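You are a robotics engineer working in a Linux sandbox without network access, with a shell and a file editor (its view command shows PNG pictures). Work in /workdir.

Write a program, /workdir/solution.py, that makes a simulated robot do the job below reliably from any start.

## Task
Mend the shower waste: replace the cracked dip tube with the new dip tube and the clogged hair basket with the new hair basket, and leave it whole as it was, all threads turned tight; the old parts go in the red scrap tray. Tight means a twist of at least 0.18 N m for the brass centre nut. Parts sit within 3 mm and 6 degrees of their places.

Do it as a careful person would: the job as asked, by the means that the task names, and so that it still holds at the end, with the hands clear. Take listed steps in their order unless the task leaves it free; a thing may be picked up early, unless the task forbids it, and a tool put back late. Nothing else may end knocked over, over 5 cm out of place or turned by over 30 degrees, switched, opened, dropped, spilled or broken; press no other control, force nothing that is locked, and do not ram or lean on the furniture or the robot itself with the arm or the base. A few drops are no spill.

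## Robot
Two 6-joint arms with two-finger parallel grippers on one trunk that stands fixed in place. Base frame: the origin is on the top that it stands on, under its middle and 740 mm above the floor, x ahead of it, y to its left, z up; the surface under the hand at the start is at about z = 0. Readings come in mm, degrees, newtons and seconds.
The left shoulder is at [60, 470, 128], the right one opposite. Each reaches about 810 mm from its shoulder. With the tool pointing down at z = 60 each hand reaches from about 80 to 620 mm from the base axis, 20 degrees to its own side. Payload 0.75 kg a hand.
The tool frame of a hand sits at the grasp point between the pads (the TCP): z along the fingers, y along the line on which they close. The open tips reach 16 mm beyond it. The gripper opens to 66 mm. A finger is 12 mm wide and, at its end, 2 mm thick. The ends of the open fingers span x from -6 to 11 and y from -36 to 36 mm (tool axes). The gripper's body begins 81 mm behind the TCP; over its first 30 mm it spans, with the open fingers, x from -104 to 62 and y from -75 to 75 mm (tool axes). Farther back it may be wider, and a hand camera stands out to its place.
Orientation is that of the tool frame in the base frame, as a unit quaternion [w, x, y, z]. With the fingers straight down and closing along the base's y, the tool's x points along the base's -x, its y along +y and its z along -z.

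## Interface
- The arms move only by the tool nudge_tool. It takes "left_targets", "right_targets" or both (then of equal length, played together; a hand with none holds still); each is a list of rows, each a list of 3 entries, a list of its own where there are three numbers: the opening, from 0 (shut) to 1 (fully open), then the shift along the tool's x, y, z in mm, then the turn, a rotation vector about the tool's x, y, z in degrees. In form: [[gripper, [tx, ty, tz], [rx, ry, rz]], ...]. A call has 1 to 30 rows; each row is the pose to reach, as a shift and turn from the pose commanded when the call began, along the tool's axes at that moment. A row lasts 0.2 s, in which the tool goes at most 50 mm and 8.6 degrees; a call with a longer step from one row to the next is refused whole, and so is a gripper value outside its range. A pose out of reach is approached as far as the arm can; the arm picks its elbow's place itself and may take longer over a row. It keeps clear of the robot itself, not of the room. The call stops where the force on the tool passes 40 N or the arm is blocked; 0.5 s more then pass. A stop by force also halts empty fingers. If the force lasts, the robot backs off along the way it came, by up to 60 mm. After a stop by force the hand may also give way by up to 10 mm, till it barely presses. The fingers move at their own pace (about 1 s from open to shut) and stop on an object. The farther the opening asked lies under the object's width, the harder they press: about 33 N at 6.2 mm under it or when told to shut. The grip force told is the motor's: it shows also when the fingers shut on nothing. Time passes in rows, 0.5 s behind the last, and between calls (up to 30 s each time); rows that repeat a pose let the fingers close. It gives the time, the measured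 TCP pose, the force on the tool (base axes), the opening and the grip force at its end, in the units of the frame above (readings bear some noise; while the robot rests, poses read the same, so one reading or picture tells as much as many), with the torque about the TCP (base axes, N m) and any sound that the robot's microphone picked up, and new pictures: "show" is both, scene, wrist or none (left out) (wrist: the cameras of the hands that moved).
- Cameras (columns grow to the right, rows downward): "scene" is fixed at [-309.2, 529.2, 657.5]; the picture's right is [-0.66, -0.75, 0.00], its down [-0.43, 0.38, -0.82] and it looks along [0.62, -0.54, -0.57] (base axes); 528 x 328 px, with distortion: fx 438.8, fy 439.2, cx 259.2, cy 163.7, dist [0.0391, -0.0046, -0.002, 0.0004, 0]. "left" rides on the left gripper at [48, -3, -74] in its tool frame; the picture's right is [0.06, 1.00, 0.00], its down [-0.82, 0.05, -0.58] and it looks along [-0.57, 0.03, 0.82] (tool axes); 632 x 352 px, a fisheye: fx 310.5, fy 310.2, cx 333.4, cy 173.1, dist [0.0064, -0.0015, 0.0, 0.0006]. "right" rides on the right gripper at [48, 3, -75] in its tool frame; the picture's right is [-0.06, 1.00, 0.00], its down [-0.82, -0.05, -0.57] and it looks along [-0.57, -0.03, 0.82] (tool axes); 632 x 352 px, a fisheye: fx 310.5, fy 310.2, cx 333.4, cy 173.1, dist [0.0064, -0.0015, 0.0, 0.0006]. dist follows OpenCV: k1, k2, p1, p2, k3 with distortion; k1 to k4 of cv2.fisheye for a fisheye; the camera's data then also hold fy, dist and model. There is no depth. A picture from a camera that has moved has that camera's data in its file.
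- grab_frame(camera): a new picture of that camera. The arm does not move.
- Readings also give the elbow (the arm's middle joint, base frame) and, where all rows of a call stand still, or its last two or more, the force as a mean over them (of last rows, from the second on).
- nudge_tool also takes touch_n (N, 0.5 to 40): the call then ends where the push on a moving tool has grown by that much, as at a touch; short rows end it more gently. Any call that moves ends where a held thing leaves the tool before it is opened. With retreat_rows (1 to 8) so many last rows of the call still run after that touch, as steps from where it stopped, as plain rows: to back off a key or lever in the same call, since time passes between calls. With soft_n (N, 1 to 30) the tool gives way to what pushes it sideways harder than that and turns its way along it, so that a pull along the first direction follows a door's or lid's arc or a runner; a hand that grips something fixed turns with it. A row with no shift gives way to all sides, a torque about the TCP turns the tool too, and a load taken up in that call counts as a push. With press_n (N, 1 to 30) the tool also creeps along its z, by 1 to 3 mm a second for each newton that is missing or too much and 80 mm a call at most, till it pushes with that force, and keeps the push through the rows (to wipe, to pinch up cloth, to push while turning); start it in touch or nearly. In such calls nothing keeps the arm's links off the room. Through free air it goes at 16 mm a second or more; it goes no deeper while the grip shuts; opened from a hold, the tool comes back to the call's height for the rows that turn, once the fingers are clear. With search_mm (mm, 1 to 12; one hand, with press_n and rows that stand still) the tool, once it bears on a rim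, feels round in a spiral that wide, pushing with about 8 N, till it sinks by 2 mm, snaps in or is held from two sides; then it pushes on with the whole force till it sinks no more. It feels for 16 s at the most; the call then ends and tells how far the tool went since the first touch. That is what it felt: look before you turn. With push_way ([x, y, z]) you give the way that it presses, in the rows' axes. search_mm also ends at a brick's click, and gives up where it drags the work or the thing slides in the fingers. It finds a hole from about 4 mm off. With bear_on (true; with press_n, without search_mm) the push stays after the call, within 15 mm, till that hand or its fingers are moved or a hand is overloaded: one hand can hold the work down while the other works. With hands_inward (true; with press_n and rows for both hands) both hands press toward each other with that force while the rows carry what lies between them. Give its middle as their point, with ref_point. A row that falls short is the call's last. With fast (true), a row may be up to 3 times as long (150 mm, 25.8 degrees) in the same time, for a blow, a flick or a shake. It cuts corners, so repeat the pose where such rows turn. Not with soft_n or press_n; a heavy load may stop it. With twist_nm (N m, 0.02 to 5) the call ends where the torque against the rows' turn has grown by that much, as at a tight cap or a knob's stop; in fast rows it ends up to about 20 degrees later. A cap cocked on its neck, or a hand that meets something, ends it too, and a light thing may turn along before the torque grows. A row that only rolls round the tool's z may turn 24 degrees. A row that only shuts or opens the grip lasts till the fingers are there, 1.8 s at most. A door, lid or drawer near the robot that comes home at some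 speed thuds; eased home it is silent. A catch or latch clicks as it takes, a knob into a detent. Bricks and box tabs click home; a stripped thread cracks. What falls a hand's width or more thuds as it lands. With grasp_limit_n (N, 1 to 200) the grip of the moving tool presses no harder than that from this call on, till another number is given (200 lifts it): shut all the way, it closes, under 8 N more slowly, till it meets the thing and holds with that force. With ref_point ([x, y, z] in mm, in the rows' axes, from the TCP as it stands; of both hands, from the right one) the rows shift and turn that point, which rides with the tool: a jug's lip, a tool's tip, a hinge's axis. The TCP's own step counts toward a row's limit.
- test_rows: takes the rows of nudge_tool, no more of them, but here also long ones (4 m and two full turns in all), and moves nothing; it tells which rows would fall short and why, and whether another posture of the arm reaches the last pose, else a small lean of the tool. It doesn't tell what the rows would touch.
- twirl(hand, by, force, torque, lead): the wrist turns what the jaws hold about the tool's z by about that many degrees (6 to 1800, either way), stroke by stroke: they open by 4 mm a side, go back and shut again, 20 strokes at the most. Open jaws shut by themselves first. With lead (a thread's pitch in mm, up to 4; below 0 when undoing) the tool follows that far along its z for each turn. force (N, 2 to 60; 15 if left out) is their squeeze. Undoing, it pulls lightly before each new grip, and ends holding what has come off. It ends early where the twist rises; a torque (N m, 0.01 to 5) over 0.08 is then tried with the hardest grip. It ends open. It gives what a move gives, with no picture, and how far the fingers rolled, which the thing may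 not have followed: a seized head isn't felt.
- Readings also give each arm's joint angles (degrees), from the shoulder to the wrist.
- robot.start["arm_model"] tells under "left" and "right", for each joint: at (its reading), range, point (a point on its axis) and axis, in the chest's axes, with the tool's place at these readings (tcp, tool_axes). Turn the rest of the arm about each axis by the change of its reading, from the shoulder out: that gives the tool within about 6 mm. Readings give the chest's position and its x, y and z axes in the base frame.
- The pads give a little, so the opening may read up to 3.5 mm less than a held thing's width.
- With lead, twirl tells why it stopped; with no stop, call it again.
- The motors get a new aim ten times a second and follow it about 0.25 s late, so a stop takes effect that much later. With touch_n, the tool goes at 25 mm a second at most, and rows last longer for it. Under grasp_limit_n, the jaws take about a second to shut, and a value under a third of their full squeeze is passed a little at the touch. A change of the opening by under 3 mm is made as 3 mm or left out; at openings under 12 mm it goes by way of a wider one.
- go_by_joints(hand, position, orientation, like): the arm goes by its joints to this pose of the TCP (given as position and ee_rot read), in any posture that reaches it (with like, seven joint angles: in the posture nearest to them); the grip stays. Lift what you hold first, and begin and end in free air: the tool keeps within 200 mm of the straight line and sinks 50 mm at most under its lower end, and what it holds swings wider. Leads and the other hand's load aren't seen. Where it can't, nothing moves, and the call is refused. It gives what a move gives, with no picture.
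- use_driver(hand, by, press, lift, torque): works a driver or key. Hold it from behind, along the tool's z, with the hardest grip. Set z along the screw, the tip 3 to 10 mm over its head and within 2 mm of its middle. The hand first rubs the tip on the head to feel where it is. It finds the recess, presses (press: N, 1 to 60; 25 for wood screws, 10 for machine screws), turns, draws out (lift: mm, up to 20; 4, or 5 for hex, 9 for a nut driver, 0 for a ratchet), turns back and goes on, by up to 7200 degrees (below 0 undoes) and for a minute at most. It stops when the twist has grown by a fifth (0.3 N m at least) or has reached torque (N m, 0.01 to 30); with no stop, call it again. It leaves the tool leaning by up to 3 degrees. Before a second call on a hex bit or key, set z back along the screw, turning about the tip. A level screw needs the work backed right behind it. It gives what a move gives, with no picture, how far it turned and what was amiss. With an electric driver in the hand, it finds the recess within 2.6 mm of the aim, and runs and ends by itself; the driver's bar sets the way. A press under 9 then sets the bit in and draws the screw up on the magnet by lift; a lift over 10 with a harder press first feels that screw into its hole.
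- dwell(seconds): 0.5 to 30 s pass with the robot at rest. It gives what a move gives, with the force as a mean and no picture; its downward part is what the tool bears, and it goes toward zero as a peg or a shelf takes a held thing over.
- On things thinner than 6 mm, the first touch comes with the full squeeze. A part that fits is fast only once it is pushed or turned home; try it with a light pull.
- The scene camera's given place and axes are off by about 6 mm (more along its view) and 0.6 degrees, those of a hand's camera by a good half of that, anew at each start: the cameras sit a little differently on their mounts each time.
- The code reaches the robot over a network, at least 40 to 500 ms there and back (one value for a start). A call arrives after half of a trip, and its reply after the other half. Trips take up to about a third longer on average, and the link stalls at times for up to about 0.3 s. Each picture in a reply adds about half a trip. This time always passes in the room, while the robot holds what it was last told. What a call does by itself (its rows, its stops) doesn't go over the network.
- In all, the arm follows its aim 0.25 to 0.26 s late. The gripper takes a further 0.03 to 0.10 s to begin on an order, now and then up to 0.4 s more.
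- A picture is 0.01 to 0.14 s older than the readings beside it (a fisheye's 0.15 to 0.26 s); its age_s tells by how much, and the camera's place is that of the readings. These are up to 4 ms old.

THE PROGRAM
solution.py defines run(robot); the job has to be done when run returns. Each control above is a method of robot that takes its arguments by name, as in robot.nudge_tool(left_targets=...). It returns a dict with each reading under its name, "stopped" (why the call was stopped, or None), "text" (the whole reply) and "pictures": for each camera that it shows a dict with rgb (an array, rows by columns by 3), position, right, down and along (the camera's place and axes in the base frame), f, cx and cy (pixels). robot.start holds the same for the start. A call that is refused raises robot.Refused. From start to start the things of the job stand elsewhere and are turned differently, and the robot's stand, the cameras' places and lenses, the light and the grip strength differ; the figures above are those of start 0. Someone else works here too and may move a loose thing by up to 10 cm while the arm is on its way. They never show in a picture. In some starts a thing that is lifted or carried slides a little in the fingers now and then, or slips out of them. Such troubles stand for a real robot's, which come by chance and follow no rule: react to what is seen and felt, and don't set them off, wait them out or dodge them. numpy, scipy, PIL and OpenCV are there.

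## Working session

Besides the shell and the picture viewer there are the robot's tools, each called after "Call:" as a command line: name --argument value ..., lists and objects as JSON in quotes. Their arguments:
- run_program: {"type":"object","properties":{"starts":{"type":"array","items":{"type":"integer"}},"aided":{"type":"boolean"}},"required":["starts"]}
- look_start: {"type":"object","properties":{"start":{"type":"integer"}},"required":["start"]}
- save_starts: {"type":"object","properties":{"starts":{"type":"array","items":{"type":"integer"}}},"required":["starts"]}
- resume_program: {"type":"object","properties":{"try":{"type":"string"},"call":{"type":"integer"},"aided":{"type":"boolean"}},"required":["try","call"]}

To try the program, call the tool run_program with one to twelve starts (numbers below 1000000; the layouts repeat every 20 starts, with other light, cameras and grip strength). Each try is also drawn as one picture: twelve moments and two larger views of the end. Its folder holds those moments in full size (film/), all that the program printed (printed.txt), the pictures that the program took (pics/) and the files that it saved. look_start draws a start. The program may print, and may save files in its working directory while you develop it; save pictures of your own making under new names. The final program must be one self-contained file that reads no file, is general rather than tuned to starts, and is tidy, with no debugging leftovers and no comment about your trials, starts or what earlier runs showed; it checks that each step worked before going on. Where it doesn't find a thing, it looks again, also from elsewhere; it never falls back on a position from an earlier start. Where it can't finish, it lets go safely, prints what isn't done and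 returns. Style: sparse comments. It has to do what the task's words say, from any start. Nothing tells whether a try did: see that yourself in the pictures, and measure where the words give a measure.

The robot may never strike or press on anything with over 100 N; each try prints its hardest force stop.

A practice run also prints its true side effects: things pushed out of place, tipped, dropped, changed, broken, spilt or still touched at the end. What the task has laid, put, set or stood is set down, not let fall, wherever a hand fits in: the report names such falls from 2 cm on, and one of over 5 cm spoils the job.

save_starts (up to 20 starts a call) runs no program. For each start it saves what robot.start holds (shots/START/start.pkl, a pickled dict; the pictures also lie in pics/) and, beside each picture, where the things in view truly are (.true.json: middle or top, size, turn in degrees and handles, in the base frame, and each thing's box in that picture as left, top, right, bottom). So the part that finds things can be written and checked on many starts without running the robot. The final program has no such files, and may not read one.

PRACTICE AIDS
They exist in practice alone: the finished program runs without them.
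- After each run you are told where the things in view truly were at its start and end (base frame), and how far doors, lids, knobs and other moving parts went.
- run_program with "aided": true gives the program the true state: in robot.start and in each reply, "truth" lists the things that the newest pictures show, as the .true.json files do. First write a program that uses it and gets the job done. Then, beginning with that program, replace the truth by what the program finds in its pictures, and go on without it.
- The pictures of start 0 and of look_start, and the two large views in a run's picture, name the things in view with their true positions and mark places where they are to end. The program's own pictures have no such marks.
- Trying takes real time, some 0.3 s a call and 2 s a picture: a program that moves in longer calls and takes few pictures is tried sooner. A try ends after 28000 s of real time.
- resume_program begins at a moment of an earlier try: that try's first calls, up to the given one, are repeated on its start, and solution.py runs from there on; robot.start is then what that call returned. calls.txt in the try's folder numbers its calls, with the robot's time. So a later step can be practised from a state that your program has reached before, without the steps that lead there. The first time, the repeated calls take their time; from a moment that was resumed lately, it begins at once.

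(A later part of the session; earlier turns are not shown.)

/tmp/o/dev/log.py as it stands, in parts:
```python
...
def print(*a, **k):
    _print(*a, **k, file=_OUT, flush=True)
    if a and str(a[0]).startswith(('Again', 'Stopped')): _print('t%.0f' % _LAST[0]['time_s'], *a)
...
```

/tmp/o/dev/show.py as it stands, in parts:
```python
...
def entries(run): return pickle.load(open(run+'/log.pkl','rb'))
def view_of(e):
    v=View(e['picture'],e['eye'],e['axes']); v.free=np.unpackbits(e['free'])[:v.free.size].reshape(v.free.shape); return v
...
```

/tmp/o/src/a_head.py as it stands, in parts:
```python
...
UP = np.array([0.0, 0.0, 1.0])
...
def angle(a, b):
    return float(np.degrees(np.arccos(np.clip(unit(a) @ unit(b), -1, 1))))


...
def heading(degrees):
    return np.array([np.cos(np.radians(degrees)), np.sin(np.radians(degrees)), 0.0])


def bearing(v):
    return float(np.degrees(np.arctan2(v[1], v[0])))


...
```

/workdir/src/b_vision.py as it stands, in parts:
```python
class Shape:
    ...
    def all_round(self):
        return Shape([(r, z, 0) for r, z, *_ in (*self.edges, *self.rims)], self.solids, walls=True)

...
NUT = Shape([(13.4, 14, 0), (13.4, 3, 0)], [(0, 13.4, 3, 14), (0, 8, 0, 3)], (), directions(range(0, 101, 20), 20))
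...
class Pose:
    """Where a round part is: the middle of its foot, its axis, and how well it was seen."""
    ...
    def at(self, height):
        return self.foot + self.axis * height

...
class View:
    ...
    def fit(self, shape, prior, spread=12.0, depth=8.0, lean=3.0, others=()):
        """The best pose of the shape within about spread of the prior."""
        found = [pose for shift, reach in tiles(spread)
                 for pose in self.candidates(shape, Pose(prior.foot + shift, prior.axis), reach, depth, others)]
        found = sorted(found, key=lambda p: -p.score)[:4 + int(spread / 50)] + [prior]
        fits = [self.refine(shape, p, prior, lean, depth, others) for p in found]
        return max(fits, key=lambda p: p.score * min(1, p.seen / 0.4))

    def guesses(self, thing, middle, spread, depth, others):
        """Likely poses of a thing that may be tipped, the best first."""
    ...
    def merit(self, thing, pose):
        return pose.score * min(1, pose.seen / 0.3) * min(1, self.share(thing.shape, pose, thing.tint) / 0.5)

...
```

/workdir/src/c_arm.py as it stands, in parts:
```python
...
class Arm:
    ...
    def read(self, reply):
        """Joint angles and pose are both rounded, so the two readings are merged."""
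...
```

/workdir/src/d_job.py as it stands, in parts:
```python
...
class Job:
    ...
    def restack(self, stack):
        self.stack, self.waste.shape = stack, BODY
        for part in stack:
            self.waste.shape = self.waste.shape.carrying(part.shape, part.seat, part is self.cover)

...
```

View /tmp/m.png

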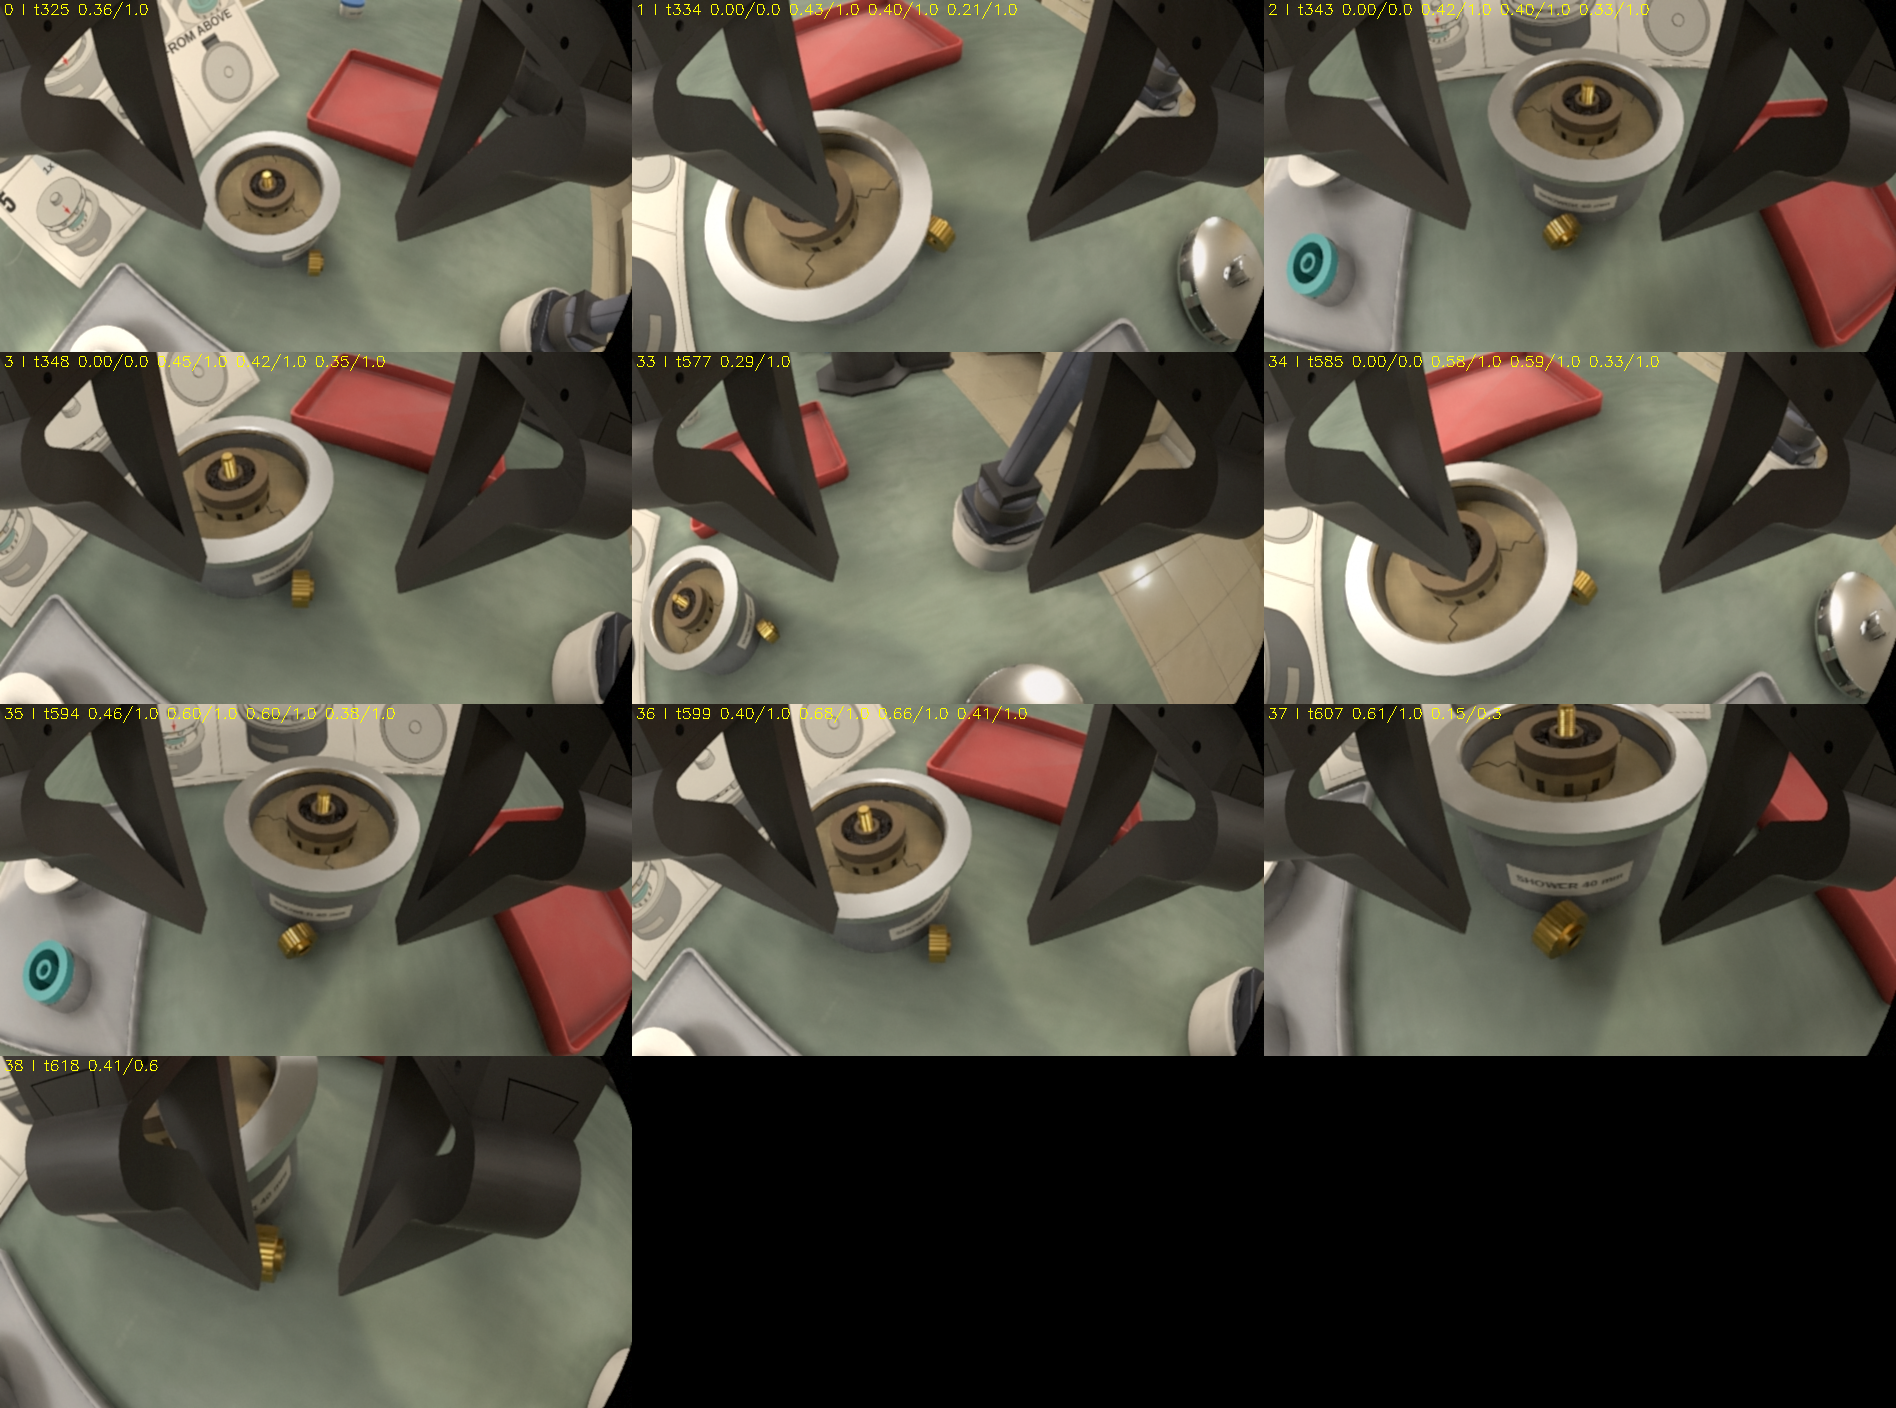

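```bash
cd /workdir && cat dev/mkcases.py | head -40; cat > /tmp/dbg.py <<'E'
import sys; sys.argv=sys.argv[:1]+['none']
exec(open('/workdir/dev/t_case.py').read())
L=entries('runs/059_start293'); J.restack([J.old_tube,J.old_basket]); J.waste.pose=Pose([339.1,13.5,-.9]); others=[(J.waste.shape,J.waste.pose)]
for idx in ((1,2,3),(34,35,36)):
    e=L[idx[2]]; g=125; middle=e['position']-e['tool']@[g/3,0,-g]; print('middle',middle)
    for i in idx:
        v=view_of(L[i]); G=v.guesses(J.nut,middle,22,40,others)
        print(i,[(p.at(7).round().tolist(),round(angle(p.axis,UP)),round(bearing(p.axis)),round(v.merit(J.nut,p),2)) for p in G[:4]])
        p=v.fit(NUT.all_round(),Pose([281.9,38.3,9.1],heading(-150)),4,5,8,others); print('   true',p.at(7).round(),round(bearing(p.axis)),round(v.merit(J.nut,p),2))
E
python3 /tmp/dbg.py
```

```text
# builds dev/cases.pkl: near (3 views) and wide (1 view) cases with the truth
exec(open('/workdir/dev/show.py').read().split("if __name__")[0])
import re, os
TRUE = {'cover': 'chrome waste cover', 'nut': 'brass centre nut', 'clogged basket': 'clogged hair basket', 'cracked tube': 'cracked dip tube', 'new tube': 'new dip tube', 'new basket': 'new hair basket'}
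STACK={1:['old_tube','old_basket','nut'],2:['old_tube','old_basket'],3:['old_tube'],4:[],5:[],6:['new_tube'],7:['new_tube','new_basket'],8:['new_tube','new_basket','nut']}
STEP={'cover':1,'nut':2,'clogged basket':3,'cracked tube':4,'new tube':5,'new basket':6}
slim=lambda e:{k:v for k,v in e.items() if k not in('fits','truth')}
def aim(es):
    A=np.zeros((3,3)); b=np.zeros(3)
    for e in es:
        d=unit(e['tool']@[-1/3,0,1]); M=np.eye(3)-np.outer(d,d); A+=M; b+=M@e['position']
    return np.linalg.solve(A+1e-6*np.eye(3),b)
near,wide=[],[]
for d in pickle.load(open('dev/drops.pkl','rb')):
    base=dict(src='039_%d'%d['s'],name=d['name'],truth=d['truth'],waste=d['waste'],stack=STACK[STEP[d['name']]])
    wide.append(dict(base,view=slim(d['views'][0]),point=np.r_[d['at'][:2],50]))
    if len(d['views'])==5: near.append(dict(base,views=[slim(e) for e in d['views'][2:]],middle=np.array(d['truth']['centre'])+[5,-5,6.]))
for r in sorted(glob.glob('runs/04[0-9]_start*')+glob.glob('runs/0[5-9][0-9]_start*')):
    if not os.path.exists(r+'/log.pkl'): continue
    T=open(r+'/dev.txt').read().split('\n')
    if not any(' examine ' in l for l in T): continue
    L=entries(r); step=0; ts=np.array([e['t'] for e in L])
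    for l in T:
        m=re.match(r'\[s(\d).pkl',l)
        if m: step=int(m[1])
        m=re.match(r'\d+ t(\d+) (examine|search) (left|right) (.*)',l)
        if not m or m[4] not in TRUE: continue
        i=int(np.searchsorted(ts,float(m[1])+0.6)); es=L[i:i+(3 if m[2]=='examine' else 1)]
        t=next((t for e in L[i:i+6] for t in e['truth'] or [] if t['name']==TRUE[m[4]] and 'centre' in t),None)
        if not t or not es: continue
        body=[f for e in L[:i] for f in e['fits'] if f[0][0][0]==66 and f[4]>.5][-1]
        base=dict(src=r[5:].replace('start',''),name=m[4],truth=t,waste=body[2],stack=STACK[step or STEP[m[4]]])
        if m[2]=='examine' and len(es)==3: near.append(dict(base,views=[slim(e) for e in es],middle=aim(es)))
        if m[2]=='search':
            e=es[0]; wide.append(dict(base,view=slim(e),point=e['position']-e['tool']@[60,0,-180]))
pickle.dump((near,wide),open('dev/cases.pkl','wb')); print(len(near),len(wide))
for k,c in enumerate(near): print(k,c['src'],c['name'],c['truth']['tilt'],(c['middle']-c['truth']['centre']).round(),'r %.0f z %.0f'%(norm((c['truth']['centre']-c['waste'])[:2]),c['truth']['centre'][2]))
middle [273.43  33.42  11.78]
1 []
   true [275.  36.  10.] -151 0.6
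2 []
   true [277.  35.   9.] -151 0.57
3 [([281.0, 37.0, 10.0], 64, -65, 0.51), ([278.0, 36.0, 11.0], 57, -166, 0.41), ([279.0, 35.0, 11.0], 38, 116, 0.36), ([280.0, 34.0, 13.0], 83, -110, 0.31)]
   true [276.  35.  10.] -150 0.62
middle [277.51  32.92  10.47]
34 [([280.0, 33.0, 30.0], 104, 40, 0.33), ([276.0, 26.0, 8.0], 72, -132, 0.21)]
   true [275.  36.   9.] -150 0.59
35 [([284.0, 15.0, 49.0], 52, 0, 0.0), ([276.0, 18.0, 57.0], 104, 176, 0.0), ([283.0, 35.0, 53.0], 103, 155, 0.0)]
   true [276.  35.   9.] -150 0.6
36 [([278.0, 35.0, 8.0], 60, -169, 0.39), ([278.0, 40.0, 10.0], 38, -84, 0.36), ([278.0, 39.0, 14.0], 28, -93, 0.32), ([279.0, 36.0, 13.0], 57, 101, 0.3)]
   true [276.  35.   9.] -150 0.68
```

```bash
cd /workdir; ls; wc -l src/*.py; cat dev/final.sh dev/b.sh dev/mk.sh; cat src/a_head.py
```

```text
__pycache__
dev
old
pics
runs
shots
solution.py
src
start0
   69 src/a_head.py
  377 src/b_vision.py
  236 src/c_arm.py
  792 src/d_job.py
 1474 total
#!/bin/bash
# clean build without the marked debug lines
cd /workdir; cat src/a_head.py src/b_vision.py src/c_arm.py src/d_job.py | grep -v '#D$' > solution.py; python3 -m py_compile solution.py
#!/bin/bash
# dev build: dev/b.sh ["python line to append"]
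cd /workdir; echo "$1" > /tmp/extra.py; dev/mk.sh src/d_job.py dev/log.py /tmp/extra.py
#!/bin/bash
# usage: dev/mk.sh file...  -> solution.py from src parts a..c plus the given files
cd /workdir; cat src/a_head.py src/b_vision.py src/c_arm.py "$@" > solution.py; python3 -m py_compile solution.py
"""Mends a shower waste: takes it apart, swaps the dip tube and the hair basket, and builds it up again.

All parts are round, so they are found by fitting their circular edges to the hand cameras' pictures.
The arms first calibrate themselves on the waste. The nearer one works the cover and the nut, and the other holds
the body down while the cover is pulled off. The right one clears away the old parts and the left one brings the new.
"""
from contextlib import suppress
from functools import lru_cache

import cv2
import numpy as np
from scipy.optimize import least_squares
from scipy.spatial.transform import Rotation

UP = np.array([0.0, 0.0, 1.0])


def unit(v):
    v = np.asarray(v, float)
    return v / np.linalg.norm(v)


def norm(v):
    return float(np.linalg.norm(v))


def angle(a, b):
    return float(np.degrees(np.arccos(np.clip(unit(a) @ unit(b), -1, 1))))


def turn(vector):
    return Rotation.from_rotvec(vector, degrees=True).as_matrix()


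def turn_of(matrix):
    return Rotation.from_matrix(matrix).as_rotvec(degrees=True)


def swing(a, b):
    """The least rotation that takes direction a to b."""
    c = np.cross(a, b)
    return turn(unit(c if norm(c) > 1e-9 else [1, 0, 0]) * angle(a, b))


def frame(z, y):
    z = unit(z)
    y = unit(y - z * (y @ z))
    return np.column_stack([np.cross(y, z), y, z])


def heading(degrees):
    return np.array([np.cos(np.radians(degrees)), np.sin(np.radians(degrees)), 0.0])


def bearing(v):
    return float(np.degrees(np.arctan2(v[1], v[0])))


def directions(tilts, step):
    """Axes at these tilts from upright, all round, about step degrees apart."""
    return [turn(tilt * heading(way)) @ UP for tilt in tilts
            for way in np.linspace(0, 360, max(1, round(360 * np.sin(np.radians(tilt)) / step)), endpoint=False)]


def down(yaw, tilt=0.0):
    """Fingers down, the hand camera looking toward the given bearing; tilt swings the tips that way."""
    return turn(-tilt * heading(yaw + 90)) @ frame(-UP, heading(yaw + 90))
```

```bash
cd /workdir; cat src/b_vision.py
```

```text
class Shape:
    """A round part: edges (radius, height, +1 if lighter inside, -1 if outside, else 0), solids (r0, r1, z0, z1),
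    further rims (radius, height) that show when it is tipped, and the directions in which its axis may come to lie."""

    def __init__(self, edges, solids, rims=(), rests=(), walls=False):
        self.edges, self.solids, self.rims, self.rests, self.walls = edges, solids, rims, rests, walls
        self.radius = max(s[1] for s in solids)
        self.height = max(s[3] for s in solids)

    def carrying(self, other, z, seen=True):
        edges = [(r, h + z, s) for r, h, s in other.edges] if seen else []
        return Shape(self.edges + edges, self.solids + [(a, b, c + z, d + z) for a, b, c, d in other.solids])

    def all_round(self):
        return Shape([(r, z, 0) for r, z, *_ in (*self.edges, *self.rims)], self.solids, walls=True)

    def extent(self, pose):
        """The heights of its lowest and its highest point."""
        heights = [pose.at(z)[2] + r * norm(pose.axis[:2]) * side for _, r, *ends in self.solids for z in ends for side in (1, -1)]
        return min(heights), max(heights)

    def hull(self, pose, margin=0.0):
        return np.vstack([circle(pose, r + margin, z) for _, r, *ends in self.solids for z in ends])

    def gap(self, pose, points):
        q = (points - pose.foot) @ swing(UP, pose.axis)
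        r, z = np.hypot(q[:, 0], q[:, 1]), q[:, 2]
        return min(np.max([r0 - r, r - r1, z0 - z, z - z1], axis=0).min() for r0, r1, z0, z1 in self.solids)


BODY = Shape([(66, 74.5, 0), (66, 68.6, 0), (54.4, 0, 0)],
             [(50.2, 66, 68.6, 74.5), (50.2, 54.4, 0, 68.6), (0, 54.4, 0, 4), (0, 4, 4, 89)])
TUBE = Shape([(49.5, 37, 1), (24, 48, 1), (20.3, 48, -1)], [(20.3, 49.5, 34, 37), (20.3, 24, 0, 48)],
             [(49.5, 34), (24, 0), (20.3, 0)], directions((0, 12, 24, 38, 53, 158, 168, 180), 10))
BASKET = Shape([(24.5, 30, 0), (16.7, 30, -1), (8, 30, 1), (4.3, 30, -1), (18.9, 0, 0)],
               [(16.7, 24.5, 21, 30), (16.7, 18.9, 0, 21), (4.3, 8, 0, 30)], [(24.5, 21)], directions((0, 25, 50, 75, 100, 130, 155, 180), 25))
OLD_BASKET = Shape([(24.5, 30, 0), (16.7, 30, -1), (24.5, 21, 0)], [(0, 24.5, 21, 30), (0, 18.9, 0, 21)],
                   [(18.9, 0), (8, 30)], BASKET.rests)
NUT = Shape([(13.4, 14, 0), (13.4, 3, 0)], [(0, 13.4, 3, 14), (0, 8, 0, 3)], (), directions(range(0, 101, 20), 20))
BOSS = Shape([(8, 0, 0)], NUT.solids)
COVER = Shape([(58, 27.1, 0), (58, 7.7, 0), (10.8, 45.3, 0)],
              [(0, 58, 25.8, 27.1), (0, 30, 27, 30), (46, 58, 7.7, 9), (46, 49, 0, 7.7), (0, 10.8, 27, 45.3)],
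              [(46, 0)], directions((0, 13, 26, 45, 60, 75, 90, 159, 180), 13))
SHUT = BODY.carrying(COVER, 67)
STAND = Shape([(32, 38, 0), (24.4, 38, -1), (32, 4, 0)], [(24.4, 32, 0, 38)])
SNAG = Shape([], [(0, 8, -40, 3)])
POST = Shape([], [(0, 51, 0, 45), (0, 38, 45, 95), (0, 20, 95, 600)])

CELL = 4
CELLS = np.dstack(np.mgrid[-160:600:CELL, -600:600:CELL]).astype(float)


class Pose:
    """Where a round part is: the middle of its foot, its axis, and how well it was seen."""

    def __init__(self, foot, axis=UP, score=0.0, seen=0.0):
        self.foot, self.axis, self.score, self.seen = np.array(foot, float), unit(axis), score, seen
        self.tipped = angle(axis, UP) > 6

    def at(self, height):
        return self.foot + self.axis * height

    def raised(self, height):
        return Pose(self.at(height), self.axis)

    def offset(self, point):
        """How far a point lies beside the axis, and how far along it."""
        along = float((point - self.foot) @ self.axis)
        return norm(point - self.at(along)), along


def hidden(points, eye, shape, pose, margin=-0.3):
    """Which points the shape's solids hide from the eye."""
    axes = swing(UP, pose.axis)
    p, e = (points - pose.foot) @ axes, (eye - pose.foot) @ axes
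    d = e - p
    dz = np.where(abs(d[:, 2]) < 1e-6, 1e-6, d[:, 2])
    nearest = -(p[:, :2] * d[:, :2]).sum(1) / np.maximum((d[:, :2] ** 2).sum(1), 1e-9)
    out = np.zeros(len(p), bool)
    for r0, r1, z0, z1 in shape.solids:
        t = np.clip(np.sort([(z0 - margin - p[:, 2]) / dz, (z1 + margin - p[:, 2]) / dz], axis=0), 0, 1)
        r = [np.linalg.norm(p[:, :2] + d[:, :2] * k[:, None], axis=1) for k in (t[0], t[1], np.clip(nearest, *t))]
        out |= (t[1] > t[0]) & (r[2] < r1 + margin) & (np.maximum(r[0], r[1]) > r0 - margin)
    return out


def circle(pose, radius, height):
    a = np.linspace(0, 2 * np.pi, 60)
    return pose.foot + np.column_stack([radius * np.cos(a), radius * np.sin(a), np.full(60, height)]) @ swing(UP, pose.axis).T


def tiles(spread):
    """Covers a wide area with squares: their middles and how far each reaches."""
    n = max(0, int(np.ceil((spread - 30) / 50)))
    middles = np.mgrid[-n:n + 1, -n:n + 1, 0:1].reshape(3, -1).T * 50.0
    return [(middle, 26 if n else spread) for middle in middles if norm(middle) < spread + 30]


def tints(lab):
    return lab[..., 1:] / (lab[..., :1] + 16)


def sample(image, uv):
    flat = uv.reshape(-1, uv.shape[-2], 2).astype(np.float32)
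    out = cv2.remap(image, flat[..., 0], flat[..., 1], cv2.INTER_LINEAR, borderMode=cv2.BORDER_REPLICATE)
    return out.reshape(uv.shape[:-1] + image.shape[2:])


class View:
    """A picture of a hand camera, taken from eye; the columns of axes are its right, down and forward."""

    def __init__(self, picture, eye, axes):
        self.rgb, self.eye, self.axes = picture['rgb'], eye, axes
        self.fx, self.fy, self.cx, self.cy = (float(picture[k]) for k in ('f', 'fy', 'cx', 'cy'))
        self.dist = [float(k) for k in picture['dist']]
        self.free = np.ones(self.rgb.shape[:2], np.uint8)
        self.free[:3] = self.free[-3:] = self.free[:, :3] = self.free[:, -3:] = 0
        lab = cv2.cvtColor(self.rgb.astype(np.float32) / 255, cv2.COLOR_RGB2Lab)
        self.lab = np.dstack([cv2.GaussianBlur(lab[..., k], (0, 0), s) for k, s in enumerate((0.7, 1.0, 1.0))])

    def pixels(self, q):
        x, y, z = np.moveaxis(q, -1, 0)
        r = np.sqrt(x * x + y * y) + 1e-9
        t = np.minimum(np.arctan2(r, z), 1.5)
        k, t2 = self.dist, t * t
        scale = t * (1 + t2 * (k[0] + t2 * (k[1] + t2 * (k[2] + t2 * k[3])))) / r
        return np.stack([x * scale * self.fx + self.cx, y * scale * self.fy + self.cy], axis=-1)

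    def project(self, points):
        return self.pixels((points - self.eye) @ self.axes)

    def index(self, uv):
        h, w = self.free.shape
        return np.clip(uv[..., 1] + 0.5, 0, h - 1).astype(int), np.clip(uv[..., 0] + 0.5, 0, w - 1).astype(int)

    def block(self, outline):
        cv2.fillPoly(self.free, [np.round(self.project(outline)).astype(np.int32)], 0)

    def hide(self, shape, pose):
        cv2.fillConvexPoly(self.free, cv2.convexHull(np.round(self.project(shape.hull(pose, 2))).astype(np.int32)), 0)

    @lru_cache(maxsize=2)
    def edge_maps(self, blur):
        """Edge strength for 16 directions: either way, and getting darker along the direction."""
        gx, gy = (cv2.Sobel(self.lab, cv2.CV_32F, k, 1 - k, scale=0.25) for k in (1, 0))
        total = (gx * gx + gy * gy).sum(2) + 1e-3
        disc = cv2.getStructuringElement(cv2.MORPH_ELLIPSE, (2 * blur + 1, 2 * blur + 1))
        maps = np.zeros((32,) + self.free.shape, np.uint8)
        for k in range(8):
            g = gx * float(np.cos(k * np.pi / 8)) + gy * float(np.sin(k * np.pi / 8))
            power = (g * g).sum(2)
            strength = (255 * power / (power + 16) * (power / total) ** 2).astype(np.uint8)
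            for slot, part in ((k, strength), (16 + k, strength * (g[..., 0] < 0)), (24 + k, strength * (g[..., 0] > 0))):
                maps[slot] = np.where(self.free, cv2.GaussianBlur(cv2.dilate(part, disc), (0, 0), 0.5 * blur), 64)
            maps[8 + k] = maps[k]
        return maps

    def outline(self, shape, pose, others=(), pitch=3.0):
        """Unhidden points of the shape's edges in its own axes, with their normals in the picture and their signs."""
        axes, scale = swing(UP, pose.axis), self.fx / norm(pose.at(shape.height / 2) - self.eye)
        points, tangents, signs = [], [], []
        for r, z, sign in shape.edges:
            a = np.linspace(0, 2 * np.pi, int(np.clip(2 * np.pi * r * scale / pitch, 10, 450 / pitch)), endpoint=False)
            points.append(np.column_stack([r * np.cos(a), r * np.sin(a), np.full(len(a), z)]))
            tangents.append(np.column_stack([-np.sin(a), np.cos(a), 0 * a]))
            signs.append(np.full(len(a), sign))
        eye = (self.eye - pose.foot) @ axes
        for _, r, z0, z1 in shape.solids * shape.walls:
            z = np.arange(z0 + 1, z1, pitch / scale)
            for side in (1, -1):
                way = bearing(eye) + side * np.degrees(np.arccos(r / max(r, norm(eye[:2]))))
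                points.append(r * heading(way) + z[:, None] * UP)
                tangents.append(np.tile(UP, (len(z), 1)))
                signs.append(np.zeros(len(z), int))
        points, tangents, signs = np.vstack(points), np.vstack(tangents), np.concatenate(signs)
        world = pose.foot + points @ axes.T
        keep = ~hidden(world, self.eye, shape, pose)
        for other, where in others:
            keep &= ~hidden(world, self.eye, other, where, 1.5)
        t = self.project(world + 0.1 * tangents @ axes.T) - self.project(world)
        normals = np.column_stack([-t[:, 1], t[:, 0]]) / np.maximum(np.linalg.norm(t, axis=1), 1e-9)[:, None]
        return points[keep], normals[keep], signs[keep]

    def candidates(self, shape, pose, spread, depth, others=(), count=3):
        """The best matches of the outline on a grid of places round the pose."""
        points, normals, signs = self.outline(shape, pose, others, 7.0)
        if len(points) < 8:
            return []
        ray = pose.at(shape.height) - self.eye
        blur = 2 if spread * self.fx / norm(ray) > 20 else 1
        step = norm(ray) / self.fx * (blur + 1)
        n, m = int(np.ceil(spread / step)), int(np.ceil(depth / (step * norm(ray) / shape.radius / 1.5)))
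        grid = np.mgrid[-n:n + 1, -n:n + 1, -m:m + 1].reshape(3, -1).T * [step, step, depth / max(m, 1)]
        shifts = grid * [1, 1, 0] + grid[:, 2:] * ray / max(abs(ray[2]), 0.5 * norm(ray))
        sector = np.round(np.arctan2(normals[:, 1], normals[:, 0]) / (np.pi / 8)).astype(int)
        slot = np.where(signs == 0, sector % 16, 16 + (sector + 8 * (signs < 0)) % 16)
        arms = pose.foot + points @ swing(UP, pose.axis).T - self.eye
        q, dq = ((self.axes.T @ v.T).astype(np.float32) for v in (arms, shifts))
        rows, cols = self.index(self.pixels(np.moveaxis(q[:, None] + dq[..., None], 0, -1)))
        scores = self.edge_maps(blur)[slot, rows, cols].mean(1)
        found = []
        for _ in range(count):
            k = scores.argmax()
            found.append(Pose(pose.foot + shifts[k], pose.axis, float(scores[k])))
            scores[(abs(grid - grid[k]) <= [1.5 * step, 1.5 * step, 1.01 * depth / max(m, 1)]).all(1)] = 0
        return found

    def snap(self, uv, normals, signs, span):
        """How far along its normal the likeliest edge lies from each point, and its strength from 0 to 1."""
        s = np.arange(-span - 1.5, span + 1.6, 0.5)
        lab = sample(self.lab, uv[:, None] + normals[:, None] * s[:, None])
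        g, s = lab[:, 4:] - lab[:, :-4], s[2:-2]
        size = np.linalg.norm(g, axis=2) * (g[..., 0] * signs[:, None] <= 0)
        left, mid, right = size[:, :-2], size[:, 1:-1], size[:, 2:]
        worth = mid / (mid + 8) * (mid >= left) * (mid >= right) * np.exp(-0.5 * (s[1:-1] / span) ** 2)
        i, k = np.arange(len(uv)), worth.argmax(1)
        a, b, c = left[i, k], mid[i, k], right[i, k]
        fine = 0.25 * (c - a) / np.maximum(2 * b - a - c, 1e-3)
        return s[1:-1][k] + np.clip(fine, -0.25, 0.25), b * b / (b * b + 9) * (worth[i, k] > 0)

    def refine(self, shape, pose, prior, lean, depth, others=(), spans=(5, 4, 3, 2.5, 2, 1.5, 1.5)):
        """Draws the outline onto the picture's edges; lean and depth tell how far the prior may be off."""
        foot, axis, half = pose.foot, pose.axis, shape.height
        for span in spans:
            points, normals, signs = self.outline(shape, Pose(foot, axis), others)
            total, axes = len(points), swing(UP, axis)
            arms = (points - UP * half) @ axes.T
            world = foot + axis * half + arms
            keep = self.free[self.index(self.project(world))] > 0
            if keep.sum() < 15:
                return Pose(foot, axis)
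            arms, world, normals, signs = arms[keep], world[keep], normals[keep], signs[keep]
            uv = self.project(world)
            gap, strength = self.snap(uv, normals, signs, span)
            pull = np.column_stack([((self.project(world + 0.1 * e) - uv) * normals).sum(1) * 10 for e in np.eye(3)])
            jacobian = np.column_stack([pull, np.cross(arms, pull) @ axes[:, :2] * np.pi / 180])
            stiff = np.array([1e-3, 1e-3, 4 / depth ** 2, 4 / lean ** 2, 4 / lean ** 2])
            back = np.r_[prior.at(half) - foot - axis * half, turn_of(swing(axis, prior.axis)) @ axes[:, :2]]
            x = np.zeros(5)
            for width in (span, span / 2, span / 3, span / 3):
                w = strength / (1 + ((gap - jacobian @ x) / width) ** 2) ** 2
                x = np.linalg.solve(jacobian.T @ (jacobian * w[:, None]) + np.diag(stiff), jacobian.T @ (w * gap) + stiff * back)
            top = foot + axis * half + x[:3]
            axis = turn(axes[:, :2] @ x[3:]) @ axis
            foot = top - axis * half
        hits = strength * np.exp(-0.5 * ((gap - jacobian @ x) / 0.7) ** 2)
        return Pose(foot, axis, float(hits.sum() / (len(hits) + 8)), len(hits) / total)

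    def fit(self, shape, prior, spread=12.0, depth=8.0, lean=3.0, others=()):
        """The best pose of the shape within about spread of the prior."""
        found = [pose for shift, reach in tiles(spread)
                 for pose in self.candidates(shape, Pose(prior.foot + shift, prior.axis), reach, depth, others)]
        found = sorted(found, key=lambda p: -p.score)[:4 + int(spread / 50)] + [prior]
        fits = [self.refine(shape, p, prior, lean, depth, others) for p in found]
        return max(fits, key=lambda p: p.score * min(1, p.seen / 0.4))

    def guesses(self, thing, middle, spread, depth, others):
        """Likely poses of a thing that may be tipped, the best first."""
        shape = thing.shape.all_round()
        found = [pose for shift, reach in tiles(spread) for axis in thing.shape.rests
                 for pose in self.candidates(shape, Pose(middle + shift - axis * shape.height / 2, axis), reach, depth, (), 1)]
        found = sorted((p for p in found if shape.extent(p)[0] > -15), key=lambda p: -p.score)[:500]
        found = sorted(found, key=lambda p: -p.score * self.share(shape, p, thing.tint) * self.bare(shape, p, others))[:16]
        fits = [self.refine(shape, p, p, 20, 15, others) for p in found]
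        return sorted(fits, key=lambda p: -self.merit(thing, p) * self.bare(shape, p, others))

    def bare(self, shape, pose, others):
        """Less than 1 where the others would hide most of the shape."""
        return min(1, 2 * len(self.outline(shape, pose, others, 7.0)[0]) / (len(self.outline(shape, pose, (), 7.0)[0]) + 1))

    def support(self, shape, pose):
        """Above 0 where the picture bears out the shape's edges as they are, below 0 where it does not."""
        points, normals, signs = self.outline(shape, pose)
        if not len(points):
            return 0.0
        gap, strength = self.snap(self.project(pose.foot + points @ swing(UP, pose.axis).T), normals, signs, 1.5)
        return float((strength * (abs(gap) < 1.2) - 0.16).sum())

    def share(self, shape, pose, tint):
        """How much of the part shows this colour, regardless of brightness; glare counts little against it."""
        if tint is None:
            return 1.0
        points = np.vstack([circle(pose, r - 1.5, z) for _, r, z0, z1 in shape.solids for z in (z0 + 1, z1 - 1)])
        at = self.index(self.project(points))
        lab = self.lab[at][self.free[at] > 0]
        match = np.linalg.norm(tints(lab) - tint, axis=1) < 0.13 + 0.25 * norm(tint)
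        return float(match.sum() / (np.where(match | (lab[:, 0] < 88), 1, 0.3).sum() + 1))

    def merit(self, thing, pose):
        return pose.score * min(1, pose.seen / 0.3) * min(1, self.share(thing.shape, pose, thing.tint) / 0.5)

    def ground(self, z):
        """The colours that the picture shows on a level plane, cell by cell, with weights that favour a steep view."""
        points = np.dstack([CELLS, np.full(CELLS.shape[:2], z)])
        at, rays = self.index(self.project(points)), points - self.eye
        rays /= np.linalg.norm(rays, axis=2)[..., None]
        return self.lab[at], self.free[at] * (rays[..., 2] < -0.4) * (rays @ self.axes[:, 2] > 0.55) * rays[..., 2] ** 6


def distance(point):
    return np.linalg.norm(CELLS - point[:2], axis=2)


def find_tray(views, last=None):
    """The red tray's middle and the bearing of its long side, or None. Its cells show red at the foot and at the rim."""
    votes, weights = np.zeros((2,) + CELLS.shape[:2], np.float32)
    for view in views:
        lab, weight = (np.array(a) for a in zip(view.ground(0), view.ground(28)))
        red = (tints(lab)[..., 0] > 0.35) & (lab[..., 1] > 0.7 * lab[..., 2])
        weight *= red | (lab[..., 0] > 20)
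        votes += weight[1] * np.where((red | (weight == 0)).all(0), 1, -0.7)
        weights += weight[1]
    votes /= np.maximum(weights, 1e-6)
    best, found = 300, None
    for way in np.arange(-90, 90, 3.0) + (last[1] if last else 0):
        inside = (abs(np.mgrid[-40:41, -40:41].transpose(1, 2, 0) * CELL @ turn(way * UP)[:2, :2]) < [121, 101]).all(2)
        score = cv2.filter2D(votes, -1, inside.astype(np.float32), borderType=cv2.BORDER_CONSTANT)
        if last:
            score -= 0.5 * (distance(last[0]) + 2 * abs(way - last[1]))
        if score.max() > best:
            best, found = score.max(), (np.r_[CELLS.reshape(-1, 2)[score.argmax()], 4], way)
    return found


def find_room(views):
    """For each cell, how far the bare table top reaches round it; the top's colour is taken beside the robot's post."""
    labs, weights = (np.array(a) for a in zip(*(view.ground(0) for view in views)))
    weights *= labs[..., 0] > 18
    tint = tints(labs)
    top = np.median(tint[(weights > 0) & (abs(abs(CELLS) - [0, 210]) < [50, 120]).all(2)], axis=0)
    bare = (weights * np.where(np.linalg.norm(tint - top, axis=3) < 0.08, 1, -1)).sum(0) > 0
    bare = cv2.medianBlur(bare.astype(np.uint8), 5)
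    return cv2.distanceTransform(np.pad(bare, 1), cv2.DIST_L2, 5)[1:-1, 1:-1] * CELL


FINGER = np.array([[-8.74, 0, -25], [-1.86, 0, 16.6], [8.63, 0, 16.6], [16.0, 6.6, -12]])
FINGER_SHADOW = np.array([[-19, -1, -75], [-10, -1, -25], [-2.8, -1, 17.6], [9.6, -1, 17.6], [17, 6, -10], [23, 12, -30],
                          [27, 30, -38], [27, 70, -40], [-5, 70, -75]])


def finger_points(outline, width, side, steps):
    points = np.vstack([a + (b - a) * t[:, None] for a, b, t in zip(outline, outline[1:], steps)])
    return (points + [0, width / 2, 0]) * [1, side, 1]


def camera_mount(picture, position, axes, width):
    """The camera's place and axes in the tool frame, from the outline of the open fingers."""
    given = Rotation.from_matrix(np.column_stack([picture[k] for k in ('right', 'down', 'along')])).as_matrix()
    view = View(picture, (picture['position'] - position) @ axes, axes.T @ given)
    steps = [np.linspace(0, 0.95, 16), np.linspace(0.2, 0.8, 8), np.linspace(0.1, 1, 16)]
    ends = [np.vstack([finger_points(FINGER, width, s, [t + d for t in steps]) for s in (1, -1)]) for d in (0, 0.01)]
    q, ahead = ((p - view.eye) @ view.axes for p in ends)

    def seen(x, points=q):
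        return view.pixels((points - x[:3]) @ turn(x[3:]))

    t = seen(np.zeros(6), ahead) - seen(np.zeros(6))
    normals = np.column_stack([t[:, 1], -t[:, 0]]) / np.linalg.norm(t, axis=1)[:, None] * np.repeat([1, -1], 40)[:, None]
    light = np.log(cv2.GaussianBlur(view.rgb.max(2).astype(np.float32), (0, 0), 0.7) + 10)
    grid = np.mgrid[-7:7.1:0.7, -7:7.1:0.7, -21:21.1:1.5].reshape(3, -1).T
    uv = view.pixels(q - grid[:, None])
    contrast = np.clip(sample(light, uv + 2.5 * normals) - sample(light, uv - 2.5 * normals), -0.6, 0.6)
    x = np.r_[grid[contrast.mean(1).argmax()], 0, 0, 0]
    stiff = np.array([0.01, 0.01, 0.01, 3, 3, 3])
    for span in (5, 3, 2, 1.5, 1.5):
        uv = seen(x)
        gap, strength = view.snap(uv, normals, np.full(len(uv), -1), span)
        jacobian = np.column_stack([((seen(x + 0.01 * e) - uv) * normals).sum(1) * 100 for e in np.eye(6)])
        w = strength / (1 + (2 * gap / span) ** 2)
        x += np.linalg.solve(jacobian.T @ (jacobian * w[:, None]) + np.diag(stiff), jacobian.T @ (w * gap) - stiff * x)
    return view.eye + view.axes @ x[:3], view.axes @ turn(x[3:])


def mask_fingers(view, position, axes, width):
    steps = [np.linspace(0, 1, 6)] * len(FINGER_SHADOW)
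    for side in (1, -1):
        view.block(position + finger_points(FINGER_SHADOW, width, side, steps) @ axes.T)
```

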